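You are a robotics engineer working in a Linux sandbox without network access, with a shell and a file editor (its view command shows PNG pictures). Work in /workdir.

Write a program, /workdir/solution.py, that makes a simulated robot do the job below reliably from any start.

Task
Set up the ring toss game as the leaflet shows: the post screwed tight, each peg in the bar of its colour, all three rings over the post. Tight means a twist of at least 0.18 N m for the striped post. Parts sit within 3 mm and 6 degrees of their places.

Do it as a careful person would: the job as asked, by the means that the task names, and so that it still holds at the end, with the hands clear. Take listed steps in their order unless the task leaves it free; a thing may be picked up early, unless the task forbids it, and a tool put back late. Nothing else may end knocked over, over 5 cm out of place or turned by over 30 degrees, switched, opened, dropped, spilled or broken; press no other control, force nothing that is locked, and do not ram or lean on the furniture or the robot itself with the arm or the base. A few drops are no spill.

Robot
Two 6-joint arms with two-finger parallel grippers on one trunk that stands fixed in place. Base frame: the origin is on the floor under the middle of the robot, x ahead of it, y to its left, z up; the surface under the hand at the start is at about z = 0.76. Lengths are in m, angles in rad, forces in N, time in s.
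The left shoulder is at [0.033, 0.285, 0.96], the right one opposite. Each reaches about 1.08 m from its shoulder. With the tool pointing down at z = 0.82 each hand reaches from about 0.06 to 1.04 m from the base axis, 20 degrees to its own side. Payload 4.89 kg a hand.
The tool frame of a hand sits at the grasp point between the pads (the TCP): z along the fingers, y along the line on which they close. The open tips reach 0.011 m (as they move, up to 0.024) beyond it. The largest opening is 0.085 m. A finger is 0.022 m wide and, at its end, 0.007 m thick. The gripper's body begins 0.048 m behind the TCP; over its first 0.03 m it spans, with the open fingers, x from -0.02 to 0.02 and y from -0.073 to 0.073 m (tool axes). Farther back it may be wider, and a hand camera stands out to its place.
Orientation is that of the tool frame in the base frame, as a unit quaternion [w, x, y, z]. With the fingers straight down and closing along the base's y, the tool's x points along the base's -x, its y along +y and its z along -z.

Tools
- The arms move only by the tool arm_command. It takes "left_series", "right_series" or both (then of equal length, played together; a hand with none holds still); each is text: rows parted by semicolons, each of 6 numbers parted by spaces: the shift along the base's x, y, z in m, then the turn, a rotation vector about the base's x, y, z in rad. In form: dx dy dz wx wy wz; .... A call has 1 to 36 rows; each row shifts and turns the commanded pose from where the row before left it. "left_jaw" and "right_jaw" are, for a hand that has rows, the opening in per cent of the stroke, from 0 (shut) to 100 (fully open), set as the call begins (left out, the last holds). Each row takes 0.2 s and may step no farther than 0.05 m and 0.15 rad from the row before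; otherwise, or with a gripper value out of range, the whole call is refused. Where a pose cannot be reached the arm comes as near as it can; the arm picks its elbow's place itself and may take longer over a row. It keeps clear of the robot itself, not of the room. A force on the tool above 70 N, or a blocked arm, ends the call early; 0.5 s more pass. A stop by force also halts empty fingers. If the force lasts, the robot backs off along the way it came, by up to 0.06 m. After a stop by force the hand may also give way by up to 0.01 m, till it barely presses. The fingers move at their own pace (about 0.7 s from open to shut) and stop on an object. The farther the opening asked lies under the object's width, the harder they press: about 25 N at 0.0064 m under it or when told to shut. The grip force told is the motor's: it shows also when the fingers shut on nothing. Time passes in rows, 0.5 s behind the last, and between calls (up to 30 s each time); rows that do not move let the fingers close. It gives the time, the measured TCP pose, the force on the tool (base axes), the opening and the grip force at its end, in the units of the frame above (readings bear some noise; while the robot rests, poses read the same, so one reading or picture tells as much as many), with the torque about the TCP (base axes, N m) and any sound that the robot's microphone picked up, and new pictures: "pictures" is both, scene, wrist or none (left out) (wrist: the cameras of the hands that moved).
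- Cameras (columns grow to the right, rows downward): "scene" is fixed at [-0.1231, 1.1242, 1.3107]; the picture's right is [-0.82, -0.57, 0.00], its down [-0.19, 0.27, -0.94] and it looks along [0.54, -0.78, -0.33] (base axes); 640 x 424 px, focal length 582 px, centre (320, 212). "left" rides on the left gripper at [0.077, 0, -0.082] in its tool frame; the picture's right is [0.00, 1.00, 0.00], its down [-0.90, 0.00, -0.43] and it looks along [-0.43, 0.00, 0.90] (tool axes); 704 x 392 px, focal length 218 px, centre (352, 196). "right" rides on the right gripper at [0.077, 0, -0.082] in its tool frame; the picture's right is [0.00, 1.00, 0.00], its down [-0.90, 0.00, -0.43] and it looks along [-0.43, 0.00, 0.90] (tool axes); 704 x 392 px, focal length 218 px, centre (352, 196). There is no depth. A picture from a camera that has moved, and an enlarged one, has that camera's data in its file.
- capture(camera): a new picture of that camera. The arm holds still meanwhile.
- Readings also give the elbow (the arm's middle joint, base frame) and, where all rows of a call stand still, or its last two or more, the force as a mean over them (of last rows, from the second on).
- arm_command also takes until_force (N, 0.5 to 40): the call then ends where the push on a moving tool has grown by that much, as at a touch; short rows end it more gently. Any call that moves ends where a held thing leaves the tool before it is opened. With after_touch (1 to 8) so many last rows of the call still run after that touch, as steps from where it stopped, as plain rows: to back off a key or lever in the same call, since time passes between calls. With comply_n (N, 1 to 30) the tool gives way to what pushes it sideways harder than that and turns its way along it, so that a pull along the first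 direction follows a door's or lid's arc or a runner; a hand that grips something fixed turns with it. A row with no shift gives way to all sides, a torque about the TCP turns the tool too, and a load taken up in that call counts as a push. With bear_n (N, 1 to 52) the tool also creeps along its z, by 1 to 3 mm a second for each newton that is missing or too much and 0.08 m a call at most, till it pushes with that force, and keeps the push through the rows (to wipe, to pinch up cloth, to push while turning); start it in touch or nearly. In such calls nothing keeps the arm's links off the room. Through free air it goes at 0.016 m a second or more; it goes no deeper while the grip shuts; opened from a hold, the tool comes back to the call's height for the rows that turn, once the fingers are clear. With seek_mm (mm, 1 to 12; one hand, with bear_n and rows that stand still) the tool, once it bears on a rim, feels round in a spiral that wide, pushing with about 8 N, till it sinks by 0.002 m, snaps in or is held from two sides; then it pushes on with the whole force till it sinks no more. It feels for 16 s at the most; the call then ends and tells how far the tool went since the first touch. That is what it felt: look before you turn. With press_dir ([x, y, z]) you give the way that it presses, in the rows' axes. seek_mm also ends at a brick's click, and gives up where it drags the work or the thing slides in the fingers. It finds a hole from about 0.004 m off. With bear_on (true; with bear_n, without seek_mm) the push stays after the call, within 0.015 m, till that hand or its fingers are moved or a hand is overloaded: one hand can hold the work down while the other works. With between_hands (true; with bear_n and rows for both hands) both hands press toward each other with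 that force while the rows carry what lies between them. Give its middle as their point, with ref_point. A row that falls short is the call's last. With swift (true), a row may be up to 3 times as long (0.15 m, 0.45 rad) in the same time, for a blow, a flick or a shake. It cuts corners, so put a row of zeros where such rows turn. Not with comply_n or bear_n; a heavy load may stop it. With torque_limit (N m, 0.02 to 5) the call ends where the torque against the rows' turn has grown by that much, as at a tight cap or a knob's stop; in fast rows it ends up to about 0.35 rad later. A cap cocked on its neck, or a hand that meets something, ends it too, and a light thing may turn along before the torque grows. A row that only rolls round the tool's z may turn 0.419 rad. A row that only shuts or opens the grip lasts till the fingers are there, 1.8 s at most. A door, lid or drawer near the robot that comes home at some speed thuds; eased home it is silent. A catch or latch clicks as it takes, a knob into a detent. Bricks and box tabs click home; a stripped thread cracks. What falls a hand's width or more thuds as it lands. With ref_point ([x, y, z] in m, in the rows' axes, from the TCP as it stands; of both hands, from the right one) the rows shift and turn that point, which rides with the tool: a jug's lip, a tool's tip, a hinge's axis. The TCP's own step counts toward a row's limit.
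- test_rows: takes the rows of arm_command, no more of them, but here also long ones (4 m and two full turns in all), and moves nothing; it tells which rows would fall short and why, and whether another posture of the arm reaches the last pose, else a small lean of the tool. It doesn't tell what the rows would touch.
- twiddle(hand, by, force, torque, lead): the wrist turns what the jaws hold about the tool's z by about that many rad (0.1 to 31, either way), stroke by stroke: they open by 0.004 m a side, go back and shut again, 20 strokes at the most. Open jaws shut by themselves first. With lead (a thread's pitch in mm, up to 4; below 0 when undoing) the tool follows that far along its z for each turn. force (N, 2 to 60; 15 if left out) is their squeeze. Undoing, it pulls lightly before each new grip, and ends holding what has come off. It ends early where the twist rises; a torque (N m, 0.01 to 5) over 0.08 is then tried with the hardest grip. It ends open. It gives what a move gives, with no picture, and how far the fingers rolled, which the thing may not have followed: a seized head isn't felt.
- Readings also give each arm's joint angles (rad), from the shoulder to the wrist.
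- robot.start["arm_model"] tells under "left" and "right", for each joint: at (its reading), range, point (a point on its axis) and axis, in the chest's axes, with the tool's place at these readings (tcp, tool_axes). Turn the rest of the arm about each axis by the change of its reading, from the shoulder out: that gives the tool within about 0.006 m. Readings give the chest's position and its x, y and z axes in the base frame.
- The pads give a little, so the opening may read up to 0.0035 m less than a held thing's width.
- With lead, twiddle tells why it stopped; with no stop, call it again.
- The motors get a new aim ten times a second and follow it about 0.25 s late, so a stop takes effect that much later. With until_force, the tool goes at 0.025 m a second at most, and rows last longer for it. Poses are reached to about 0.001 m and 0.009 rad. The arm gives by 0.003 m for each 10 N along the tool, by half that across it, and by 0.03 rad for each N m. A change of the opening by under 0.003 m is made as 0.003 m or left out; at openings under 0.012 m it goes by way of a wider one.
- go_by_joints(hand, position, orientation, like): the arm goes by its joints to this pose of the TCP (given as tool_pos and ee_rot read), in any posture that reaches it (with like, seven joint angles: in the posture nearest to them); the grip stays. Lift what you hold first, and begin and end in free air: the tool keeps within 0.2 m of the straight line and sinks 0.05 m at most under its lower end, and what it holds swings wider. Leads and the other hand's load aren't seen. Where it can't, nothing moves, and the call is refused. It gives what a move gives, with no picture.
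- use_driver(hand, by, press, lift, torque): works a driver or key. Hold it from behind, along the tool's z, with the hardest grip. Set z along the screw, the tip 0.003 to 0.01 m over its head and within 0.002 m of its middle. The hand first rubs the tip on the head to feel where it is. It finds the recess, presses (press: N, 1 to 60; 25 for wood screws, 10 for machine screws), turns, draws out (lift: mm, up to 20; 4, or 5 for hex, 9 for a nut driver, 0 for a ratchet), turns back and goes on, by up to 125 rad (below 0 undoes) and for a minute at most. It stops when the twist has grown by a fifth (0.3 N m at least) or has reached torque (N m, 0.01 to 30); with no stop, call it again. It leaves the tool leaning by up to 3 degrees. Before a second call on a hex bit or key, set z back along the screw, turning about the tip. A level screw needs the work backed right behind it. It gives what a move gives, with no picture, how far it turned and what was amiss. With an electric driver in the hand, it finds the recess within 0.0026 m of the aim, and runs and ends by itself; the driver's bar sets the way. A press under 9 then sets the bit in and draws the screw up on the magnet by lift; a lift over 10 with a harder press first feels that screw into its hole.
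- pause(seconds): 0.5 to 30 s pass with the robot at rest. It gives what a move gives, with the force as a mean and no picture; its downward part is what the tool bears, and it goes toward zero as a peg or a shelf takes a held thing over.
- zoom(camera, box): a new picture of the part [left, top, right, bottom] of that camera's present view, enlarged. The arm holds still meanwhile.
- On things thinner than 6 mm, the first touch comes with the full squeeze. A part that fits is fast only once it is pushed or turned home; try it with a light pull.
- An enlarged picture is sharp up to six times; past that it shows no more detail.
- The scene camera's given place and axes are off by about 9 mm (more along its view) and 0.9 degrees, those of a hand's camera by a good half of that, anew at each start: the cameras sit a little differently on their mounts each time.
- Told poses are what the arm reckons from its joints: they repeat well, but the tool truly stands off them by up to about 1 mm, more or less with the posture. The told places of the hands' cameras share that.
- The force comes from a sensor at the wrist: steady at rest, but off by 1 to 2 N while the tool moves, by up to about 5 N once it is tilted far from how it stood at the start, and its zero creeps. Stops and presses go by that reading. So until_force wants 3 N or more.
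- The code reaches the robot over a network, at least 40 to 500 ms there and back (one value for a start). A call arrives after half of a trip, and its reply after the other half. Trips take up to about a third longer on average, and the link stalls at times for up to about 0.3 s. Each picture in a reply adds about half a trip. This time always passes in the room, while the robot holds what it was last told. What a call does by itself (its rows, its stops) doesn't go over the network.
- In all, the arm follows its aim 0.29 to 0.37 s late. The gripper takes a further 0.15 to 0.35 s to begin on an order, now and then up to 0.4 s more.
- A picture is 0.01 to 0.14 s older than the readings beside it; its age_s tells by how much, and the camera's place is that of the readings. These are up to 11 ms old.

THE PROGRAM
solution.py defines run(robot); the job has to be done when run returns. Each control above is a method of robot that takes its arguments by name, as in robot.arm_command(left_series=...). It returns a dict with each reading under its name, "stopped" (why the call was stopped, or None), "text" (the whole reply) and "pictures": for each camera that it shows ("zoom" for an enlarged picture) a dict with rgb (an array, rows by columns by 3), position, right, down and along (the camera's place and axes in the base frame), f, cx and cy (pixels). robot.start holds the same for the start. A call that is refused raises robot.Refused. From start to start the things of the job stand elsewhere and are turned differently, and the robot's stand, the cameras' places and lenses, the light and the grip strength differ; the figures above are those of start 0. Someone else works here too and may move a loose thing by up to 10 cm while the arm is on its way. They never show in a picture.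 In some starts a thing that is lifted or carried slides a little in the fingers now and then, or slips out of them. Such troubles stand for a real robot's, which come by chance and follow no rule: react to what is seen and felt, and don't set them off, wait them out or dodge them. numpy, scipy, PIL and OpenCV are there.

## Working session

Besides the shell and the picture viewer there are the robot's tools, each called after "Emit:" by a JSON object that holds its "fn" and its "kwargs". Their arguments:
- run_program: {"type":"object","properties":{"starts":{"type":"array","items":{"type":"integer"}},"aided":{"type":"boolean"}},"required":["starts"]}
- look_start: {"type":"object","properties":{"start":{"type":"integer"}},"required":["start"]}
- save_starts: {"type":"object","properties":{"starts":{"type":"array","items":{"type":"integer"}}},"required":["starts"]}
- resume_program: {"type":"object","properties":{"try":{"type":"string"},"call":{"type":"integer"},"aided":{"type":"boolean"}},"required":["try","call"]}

Start 0 reads:
time: 0.0
left_tool_pos: [0.5832, 0.1782, 1.0497]
left_ee_rot: [0.0, -0.002, 1.0, 0.0]
left_wrist_force: [0.0, 0.0, 0.0]
left_torque: [0.0, 0.0, 0.0]
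left_width: 0.0853
left_gripper_force: 0.1
left_joint angles: [0.199, 0.185, 0.0, 1.607, 1.792, 1.571, 0.202]
left_elbow: [0.1351, 0.398, 1.3781]
right_tool_pos: [0.6193, -0.3985, 1.022]
right_ee_rot: [0.0, 0.0, 1.0, 0.0]
right_wrist_force: [0.0, 0.0, 0.0]
right_torque: [0.0, 0.0, 0.0]
right_width: 0.0853
right_gripper_force: 0.1
right_joint angles: [-0.204, 0.162, 0.0, 1.707, 1.868, 1.571, -0.202]
right_elbow: [0.129, -0.4271, 1.3788]
chest position: [0.0, -0.0001, 0.9599]
chest axes: [[1.0, 0.0, 0.0], [0.0, 1.0, 0.0], [0.0, 0.0, 1.0]]
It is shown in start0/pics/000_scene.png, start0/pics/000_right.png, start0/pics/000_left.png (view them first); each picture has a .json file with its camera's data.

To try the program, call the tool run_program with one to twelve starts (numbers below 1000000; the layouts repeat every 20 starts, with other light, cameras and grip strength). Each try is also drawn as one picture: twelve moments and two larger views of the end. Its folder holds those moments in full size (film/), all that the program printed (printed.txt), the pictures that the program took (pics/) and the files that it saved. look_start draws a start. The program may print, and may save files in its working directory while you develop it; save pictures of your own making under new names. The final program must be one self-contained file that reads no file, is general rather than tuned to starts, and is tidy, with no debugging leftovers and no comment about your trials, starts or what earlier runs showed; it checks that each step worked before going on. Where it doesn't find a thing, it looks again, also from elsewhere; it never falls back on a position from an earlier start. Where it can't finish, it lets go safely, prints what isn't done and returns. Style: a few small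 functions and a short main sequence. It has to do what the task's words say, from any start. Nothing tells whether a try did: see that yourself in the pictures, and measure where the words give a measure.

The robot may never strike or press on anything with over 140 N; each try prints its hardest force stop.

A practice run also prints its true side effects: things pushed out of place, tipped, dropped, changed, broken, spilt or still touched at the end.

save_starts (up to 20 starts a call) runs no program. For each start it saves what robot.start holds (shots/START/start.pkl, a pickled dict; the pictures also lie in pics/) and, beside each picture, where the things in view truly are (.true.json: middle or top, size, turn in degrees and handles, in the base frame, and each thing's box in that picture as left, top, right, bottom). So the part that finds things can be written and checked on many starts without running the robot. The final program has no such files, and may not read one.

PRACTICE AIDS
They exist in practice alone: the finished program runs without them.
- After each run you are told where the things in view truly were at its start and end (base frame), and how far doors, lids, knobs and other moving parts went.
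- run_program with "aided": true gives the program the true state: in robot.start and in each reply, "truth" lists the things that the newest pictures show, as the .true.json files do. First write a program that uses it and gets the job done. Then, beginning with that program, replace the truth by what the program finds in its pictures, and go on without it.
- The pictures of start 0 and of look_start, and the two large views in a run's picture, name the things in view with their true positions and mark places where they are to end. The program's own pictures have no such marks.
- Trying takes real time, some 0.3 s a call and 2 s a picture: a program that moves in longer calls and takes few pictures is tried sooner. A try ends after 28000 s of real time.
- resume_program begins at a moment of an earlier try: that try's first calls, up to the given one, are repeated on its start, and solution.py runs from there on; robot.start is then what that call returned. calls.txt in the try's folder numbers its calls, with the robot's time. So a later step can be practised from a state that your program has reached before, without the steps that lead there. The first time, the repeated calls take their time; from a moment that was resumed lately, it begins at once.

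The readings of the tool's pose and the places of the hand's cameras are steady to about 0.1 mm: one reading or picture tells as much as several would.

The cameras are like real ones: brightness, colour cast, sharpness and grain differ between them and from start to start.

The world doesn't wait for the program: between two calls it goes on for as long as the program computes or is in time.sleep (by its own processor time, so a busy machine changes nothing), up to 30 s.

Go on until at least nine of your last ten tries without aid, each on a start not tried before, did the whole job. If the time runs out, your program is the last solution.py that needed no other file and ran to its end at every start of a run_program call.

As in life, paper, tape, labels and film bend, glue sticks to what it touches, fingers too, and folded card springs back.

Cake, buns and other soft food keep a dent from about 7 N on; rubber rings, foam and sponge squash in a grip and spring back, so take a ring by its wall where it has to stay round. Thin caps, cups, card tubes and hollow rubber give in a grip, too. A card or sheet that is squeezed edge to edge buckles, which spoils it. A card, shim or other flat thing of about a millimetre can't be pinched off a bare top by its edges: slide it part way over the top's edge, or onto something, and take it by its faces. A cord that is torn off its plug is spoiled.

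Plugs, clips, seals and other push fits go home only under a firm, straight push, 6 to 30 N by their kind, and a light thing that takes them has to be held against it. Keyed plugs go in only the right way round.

```bash
cd /workdir; ls -laR . | head -50; cat start0/pics/*.json; nproc; python3 --version
```

```text
.:
total 16
drwxr-xr-x  4 agent agent 4096 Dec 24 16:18 .
drwxr-xr-x 22 root  root  4096 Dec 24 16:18 ..
drwxr-xr-x  2 agent agent 4096 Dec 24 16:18 pics
drwxr-xr-x  3 agent agent 4096 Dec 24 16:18 start0

./pics:
total 8
drwxr-xr-x 2 agent agent 4096 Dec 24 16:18 .
drwxr-xr-x 4 agent agent 4096 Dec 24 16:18 ..

./start0:
total 12
drwxr-xr-x 3 agent agent 4096 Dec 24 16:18 .
drwxr-xr-x 4 agent agent 4096 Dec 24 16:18 ..
drwxr-xr-x 2 agent agent 4096 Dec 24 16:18 pics

./start0/pics:
total 1272
drwxr-xr-x 2 agent agent   4096 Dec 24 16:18 .
drwxr-xr-x 3 agent agent   4096 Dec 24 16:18 ..
-rw-r--r-- 1 agent agent    195 Jan  1  1970 000_left.json
-rw-r--r-- 1 agent agent 412496 Jan  1  1970 000_left.png
-rw-r--r-- 1 agent agent    188 Jan  1  1970 000_right.json
-rw-r--r-- 1 agent agent 399559 Jan  1  1970 000_right.png
-rw-r--r-- 1 agent agent    200 Jan  1  1970 000_scene.json
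-rw-r--r-- 1 agent agent 466392 Jan  1  1970 000_scene.png
{"position": [0.5061, 0.1776, 1.1308], "right": [-0.0023, 1.0, 0.0013], "down": [0.9028, 0.0015, 0.4302], "along": [0.4302, 0.0022, -0.9028], "f": 217.9, "cx": 352.0, "cy": 196.0, "age_s": 0.029}{"position": [0.5423, -0.397, 1.1034], "right": [0.002, 1.0, 0.0009], "down": [0.9028, -0.0023, 0.43], "along": [0.43, -0.0, -0.9028], "f": 217.9, "cx": 352.0, "cy": 196.0, "age_s": 0.037}{"position": [-0.1231, 1.1242, 1.3107], "right": [-0.8218, -0.5697, 0.0], "down": [-0.1888, 0.2724, -0.9435], "along": [0.5375, -0.7754, -0.3314], "f": 582.5, "cx": 320.0, "cy": 212.0, "age_s": 0.099}2
Python 3.13.15
```

View /workdir/start0/pics/000_scene.png

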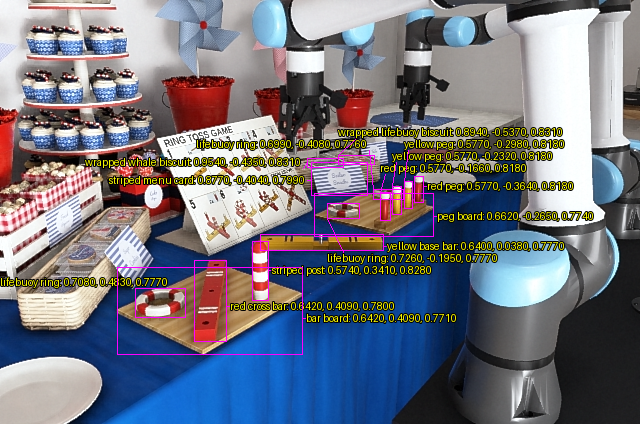

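View /workdir/start0/pics/000_left.png

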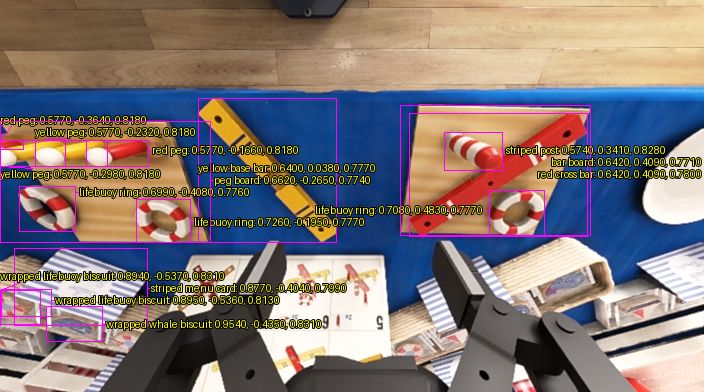

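View /workdir/start0/pics/000_right.png

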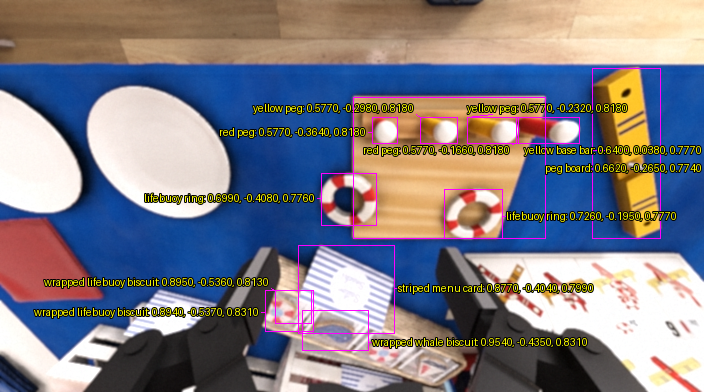

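Emit:
{"fn": "save_starts", "kwargs": {"starts": [0,1,2,3,4,5,6,7,8,9,10,11,12,13,14,15,16,17,18,19]}}

```text
shots/0: start.pkl, pics/000_scene.true.json, pics/000_right.true.json, pics/000_left.true.json
shots/1: start.pkl, pics/000_scene.true.json, pics/000_right.true.json, pics/000_left.true.json
shots/2: start.pkl, pics/000_scene.true.json, pics/000_right.true.json, pics/000_left.true.json
shots/3: start.pkl, pics/000_scene.true.json, pics/000_right.true.json, pics/000_left.true.json
shots/4: start.pkl, pics/000_scene.true.json, pics/000_right.true.json, pics/000_left.true.json
shots/5: start.pkl, pics/000_scene.true.json, pics/000_right.true.json, pics/000_left.true.json
shots/6: start.pkl, pics/000_scene.true.json, pics/000_right.true.json, pics/000_left.true.json
shots/7: start.pkl, pics/000_scene.true.json, pics/000_right.true.json, pics/000_left.true.json
shots/8: start.pkl, pics/000_scene.true.json, pics/000_right.true.json, pics/000_left.true.json
shots/9: start.pkl, pics/000_scene.true.json, pics/000_right.true.json, pics/000_left.true.json
shots/10: start.pkl, pics/000_scene.true.json, pics/000_right.true.json, pics/000_left.true.json
shots/11: start.pkl, pics/000_scene.true.json, pics/000_right.true.json, pics/000_left.true.json
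shots/12: start.pkl, pics/000_scene.true.json, pics/000_right.true.json, pics/000_left.true.json
shots/13: start.pkl, pics/000_scene.true.json, pics/000_right.true.json, pics/000_left.true.json
shots/14: start.pkl, pics/000_scene.true.json, pics/000_right.true.json, pics/000_left.true.json
shots/15: start.pkl, pics/000_scene.true.json, pics/000_right.true.json, pics/000_left.true.json
shots/16: start.pkl, pics/000_scene.true.json, pics/000_right.true.json, pics/000_left.true.json
shots/17: start.pkl, pics/000_scene.true.json, pics/000_right.true.json, pics/000_left.true.json
shots/18: start.pkl, pics/000_scene.true.json, pics/000_right.true.json, pics/000_left.true.json
shots/19: start.pkl, pics/000_scene.true.json, pics/000_right.true.json, pics/000_left.true.json
```

```bash
cd /workdir; ls shots/0 shots/0/pics; cat shots/0/pics/000_scene.true.json; echo; python3 -c "
import pickle
s=pickle.load(open('shots/0/start.pkl','rb'))
for k,v in s.items():
    if k=='pictures':
        for c,p in v.items(): print(c,{a:(b if a!='rgb' else b.shape) for a,b in p.items()})
    else: print(k,':',v)
"; pip list 2>/dev/null
```

```text
shots/0:
pics
start.pkl

shots/0/pics:
000_left.json
000_left.png
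000_left.true.json
000_right.json
000_right.png
000_right.true.json
000_scene.json
000_scene.png
000_scene.true.json
{"time_s": 0.0, "things": [{"name": "yellow base bar", "centre": [0.64, 0.038, 0.777], "size": [0.238, 0.238, 0.035], "yaw": 171.0, "tilt": 0, "foot_top_z": [0.76, 0.795], "box": [260, 234, 383, 250]}, {"name": "red cross bar", "centre": [0.642, 0.409, 0.78], "size": [0.3, 0.036, 0.022], "yaw": -49.0, "tilt": 0, "foot_top_z": [0.769, 0.791], "box": [194, 260, 226, 341]}, {"name": "red peg", "centre": [0.577, -0.166, 0.818], "size": [0.022, 0.022, 0.091], "yaw": -90.0, "tilt": 0, "foot_top_z": [0.773, 0.864], "box": [380, 192, 390, 220]}, {"name": "yellow peg", "centre": [0.577, -0.232, 0.818], "size": [0.022, 0.022, 0.091], "yaw": -90.0, "tilt": 0, "foot_top_z": [0.773, 0.864], "box": [392, 186, 401, 214]}, {"name": "yellow peg", "centre": [0.577, -0.298, 0.818], "size": [0.022, 0.022, 0.091], "yaw": -90.0, "tilt": 0, "foot_top_z": [0.773, 0.864], "box": [404, 181, 412, 208]}, {"name": "red peg", "centre": [0.577, -0.364, 0.818], "size": [0.022, 0.022, 0.091], "yaw": -90.0, "tilt": 0, "foot_top_z": [0.773, 0.864], "box": [414, 176, 423, 202]}, {"name": "lifebuoy ring", "centre": [0.708, 0.483, 0.777], "size": [0.092, 0.092, 0.017], "yaw": -91.0, "tilt": 0, "foot_top_z": [0.769, 0.786], "box": [135, 288, 185, 317]}, {"name": "lifebuoy ring", "centre": [0.726, -0.195, 0.777], "size": [0.092, 0.092, 0.017], "yaw": -155.0, "tilt": 0, "foot_top_z": [0.769, 0.786], "box": [327, 203, 359, 218]}, {"name": "lifebuoy ring", "centre": [0.699, -0.408, 0.776], "size": [0.092, 0.092, 0.017], "yaw": 112.0, "tilt": 11, "foot_top_z": [0.757, 0.795], "box": [373, 189, 403, 199]}, {"name": "striped post", "centre": [0.574, 0.341, 0.828], "size": [0.029, 0.029, 0.119], "yaw":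 -91.0, "tilt": 0, "foot_top_z": [0.769, 0.888], "box": [252, 241, 268, 300]}, {"name": "peg board", "centre": [0.662, -0.265, 0.774], "size": [0.27, 0.24, 0.029], "yaw": -90.0, "tilt": 0, "foot_top_z": [0.76, 0.789], "box": [314, 193, 433, 236]}, {"name": "striped menu card", "centre": [0.877, -0.404, 0.799], "size": [0.175, 0.1, 0.001], "yaw": -121.0, "tilt": 51, "foot_top_z": [0.76, 0.838], "box": [311, 162, 367, 195]}, {"name": "wrapped lifebuoy biscuit", "centre": [0.894, -0.537, 0.831], "size": [0.104, 0.08, 0.018], "yaw": -119.0, "tilt": 0, "foot_top_z": [0.822, 0.84], "box": [338, 155, 374, 164]}, {"name": "bar board", "centre": [0.642, 0.409, 0.771], "size": [0.27, 0.24, 0.023], "yaw": -91.0, "tilt": 0, "foot_top_z": [0.76, 0.783], "box": [117, 267, 302, 354]}, {"name": "wrapped lifebuoy biscuit", "centre": [0.895, -0.536, 0.813], "size": [0.104, 0.08, 0.018], "yaw": -122.0, "tilt": 0, "foot_top_z": [0.804, 0.822]}, {"name": "wrapped whale biscuit", "centre": [0.954, -0.435, 0.831], "size": [0.104, 0.08, 0.018], "yaw": -119.0, "tilt": 0, "foot_top_z": [0.822, 0.84], "box": [307, 158, 343, 167]}]}
stopped : None
text : time: 0.0
left_tool_pos: [0.5832, 0.1782, 1.0497]
left_ee_rot: [0.0, -0.002, 1.0, 0.0]
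left_wrist_force: [0.0, 0.0, 0.0]
left_torque: [0.0, 0.0, 0.0]
left_width: 0.0853
left_gripper_force: 0.1
left_joint angles: [0.199, 0.185, 0.0, 1.607, 1.792, 1.571, 0.202]
left_elbow: [0.1351, 0.398, 1.3781]
right_tool_pos: [0.6193, -0.3985, 1.022]
right_ee_rot: [0.0, 0.0, 1.0, 0.0]
right_wrist_force: [0.0, 0.0, 0.0]
right_torque: [0.0, 0.0, 0.0]
right_width: 0.0853
right_gripper_force: 0.1
right_joint angles: [-0.204, 0.162, 0.0, 1.707, 1.868, 1.571, -0.202]
right_elbow: [0.129, -0.4271, 1.3788]
chest position: [0.0, -0.0001, 0.9599]
chest axes: [[1.0, 0.0, 0.0], [0.0, 1.0, 0.0], [0.0, 0.0, 1.0]]
time : 0.0
left_tool_pos : [0.5832, 0.1782, 1.0497]
left_ee_rot : [0.0, -0.002, 1.0, 0.0]
left_wrist_force : [0.0, 0.0, 0.0]
left_torque : [0.0, 0.0, 0.0]
left_width : 0.0853
left_gripper_force : 0.1
left_joint angles : [0.199, 0.185, 0.0, 1.607, 1.792, 1.571, 0.202]
left_elbow : [0.1351, 0.398, 1.3781]
right_tool_pos : [0.6193, -0.3985, 1.022]
right_ee_rot : [0.0, 0.0, 1.0, 0.0]
right_wrist_force : [0.0, 0.0, 0.0]
right_torque : [0.0, 0.0, 0.0]
right_width : 0.0853
right_gripper_force : 0.1
right_joint angles : [-0.204, 0.162, 0.0, 1.707, 1.868, 1.571, -0.202]
right_elbow : [0.129, -0.4271, 1.3788]
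chest position : [0.0, -0.0001, 0.9599]
chest axes : [[1.0, 0.0, 0.0], [0.0, 1.0, 0.0], [0.0, 0.0, 1.0]]
scene {'position': array([-0.1231,  1.1242,  1.3107]), 'right': array([-0.8218, -0.5697,  0.    ]), 'down': array([-0.1888,  0.2724, -0.9435]), 'along': array([ 0.5375, -0.7754, -0.3314]), 'f': 582.5, 'cx': 320.0, 'cy': 212.0, 'age_s': 0.099, 'rgb': (424, 640, 3)}
right {'position': array([ 0.5423, -0.397 ,  1.1034]), 'right': array([2.e-03, 1.e+00, 9.e-04]), 'down': array([ 0.9028, -0.0023,  0.43  ]), 'along': array([ 0.43  , -0.    , -0.9028]), 'f': 217.9, 'cx': 352.0, 'cy': 196.0, 'age_s': 0.037, 'rgb': (392, 704, 3)}
left {'position': array([0.5061, 0.1776, 1.1308]), 'right': array([-0.0023,  1.    ,  0.0013]), 'down': array([0.9028, 0.0015, 0.4302]), 'along': array([ 0.4302,  0.0022, -0.9028]), 'f': 217.9, 'cx': 352.0, 'cy': 196.0, 'age_s': 0.029, 'rgb': (392, 704, 3)}
arm_model : {'left': {'at': [0.19844, 0.185, 0.0, 1.6071, 1.79193, 1.57132, 0.20176], 'range': [[-2.96706, 2.96706], [-1.65806, 1.95477], [0.0, 0.0], [0.03491, 2.86234], [-1.15192, 4.76475], [-2.96706, 2.96706], [-3.05433, 3.05433]], 'point': [[0.06, 0.42, 0.0], [0.0328, 0.2847, 0.0], [0.0328, 0.2847, 0.0], [0.1353, 0.3977, 0.4177], [0.5102, 0.3223, 0.3316], [0.4852, 0.1978, 0.3316], [0.5832, 0.1782, 0.2316]], 'axis': [[0.0, 0.0, -1.0], [0.1971, 0.9804, 0.0], [0.0, 0.0, 0.0], [0.1971, 0.9804, 0.0], [-0.1971, -0.9804, 0.0], [0.9804, -0.1971, -0.0003], [0.0002, -0.0006, 1.0]], 'slides': [False, False, False, False, False, False, False], 'tcp': [0.5832, 0.1783, 0.0896], 'tool_axes': [[-1.0, -0.0034, 0.0002], [-0.0034, 1.0, 0.0006], [-0.0002, 0.0006, -1.0]]}, 'right': {'at': [-0.20333, 0.16249, 0.0, 1.70623, 1.86837, 1.57045, -0.20281], 'range': [[-2.96706, 2.96706], [-1.65806, 1.95477], [0.0, 0.0], [0.03491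, 2.86234], [-1.15192, 4.76475], [-2.96706, 2.96706], [-3.05433, 3.05433]], 'point': [[0.06, -0.42, 0.0], [0.0879, -0.2848, 0.0], [0.0879, -0.2848, 0.0], [0.1288, -0.427, 0.4194], [0.4958, -0.5027, 0.3043], [0.5214, -0.3783, 0.3043], [0.6193, -0.3985, 0.2043]], 'axis': [[0.0, 0.0, 1.0], [0.202, 0.9794, 0.0], [0.0, 0.0, 0.0], [0.202, 0.9794, 0.0], [-0.202, -0.9794, 0.0], [-0.9794, 0.202, 0.0004], [-0.0003, 0.0004, -1.0]], 'slides': [False, False, False, False, False, False, False], 'tcp': [0.6193, -0.3984, 0.0622], 'tool_axes': [[-1.0, 0.0006, 0.0003], [0.0006, 1.0, 0.0004], [-0.0003, 0.0004, -1.0]]}}
```

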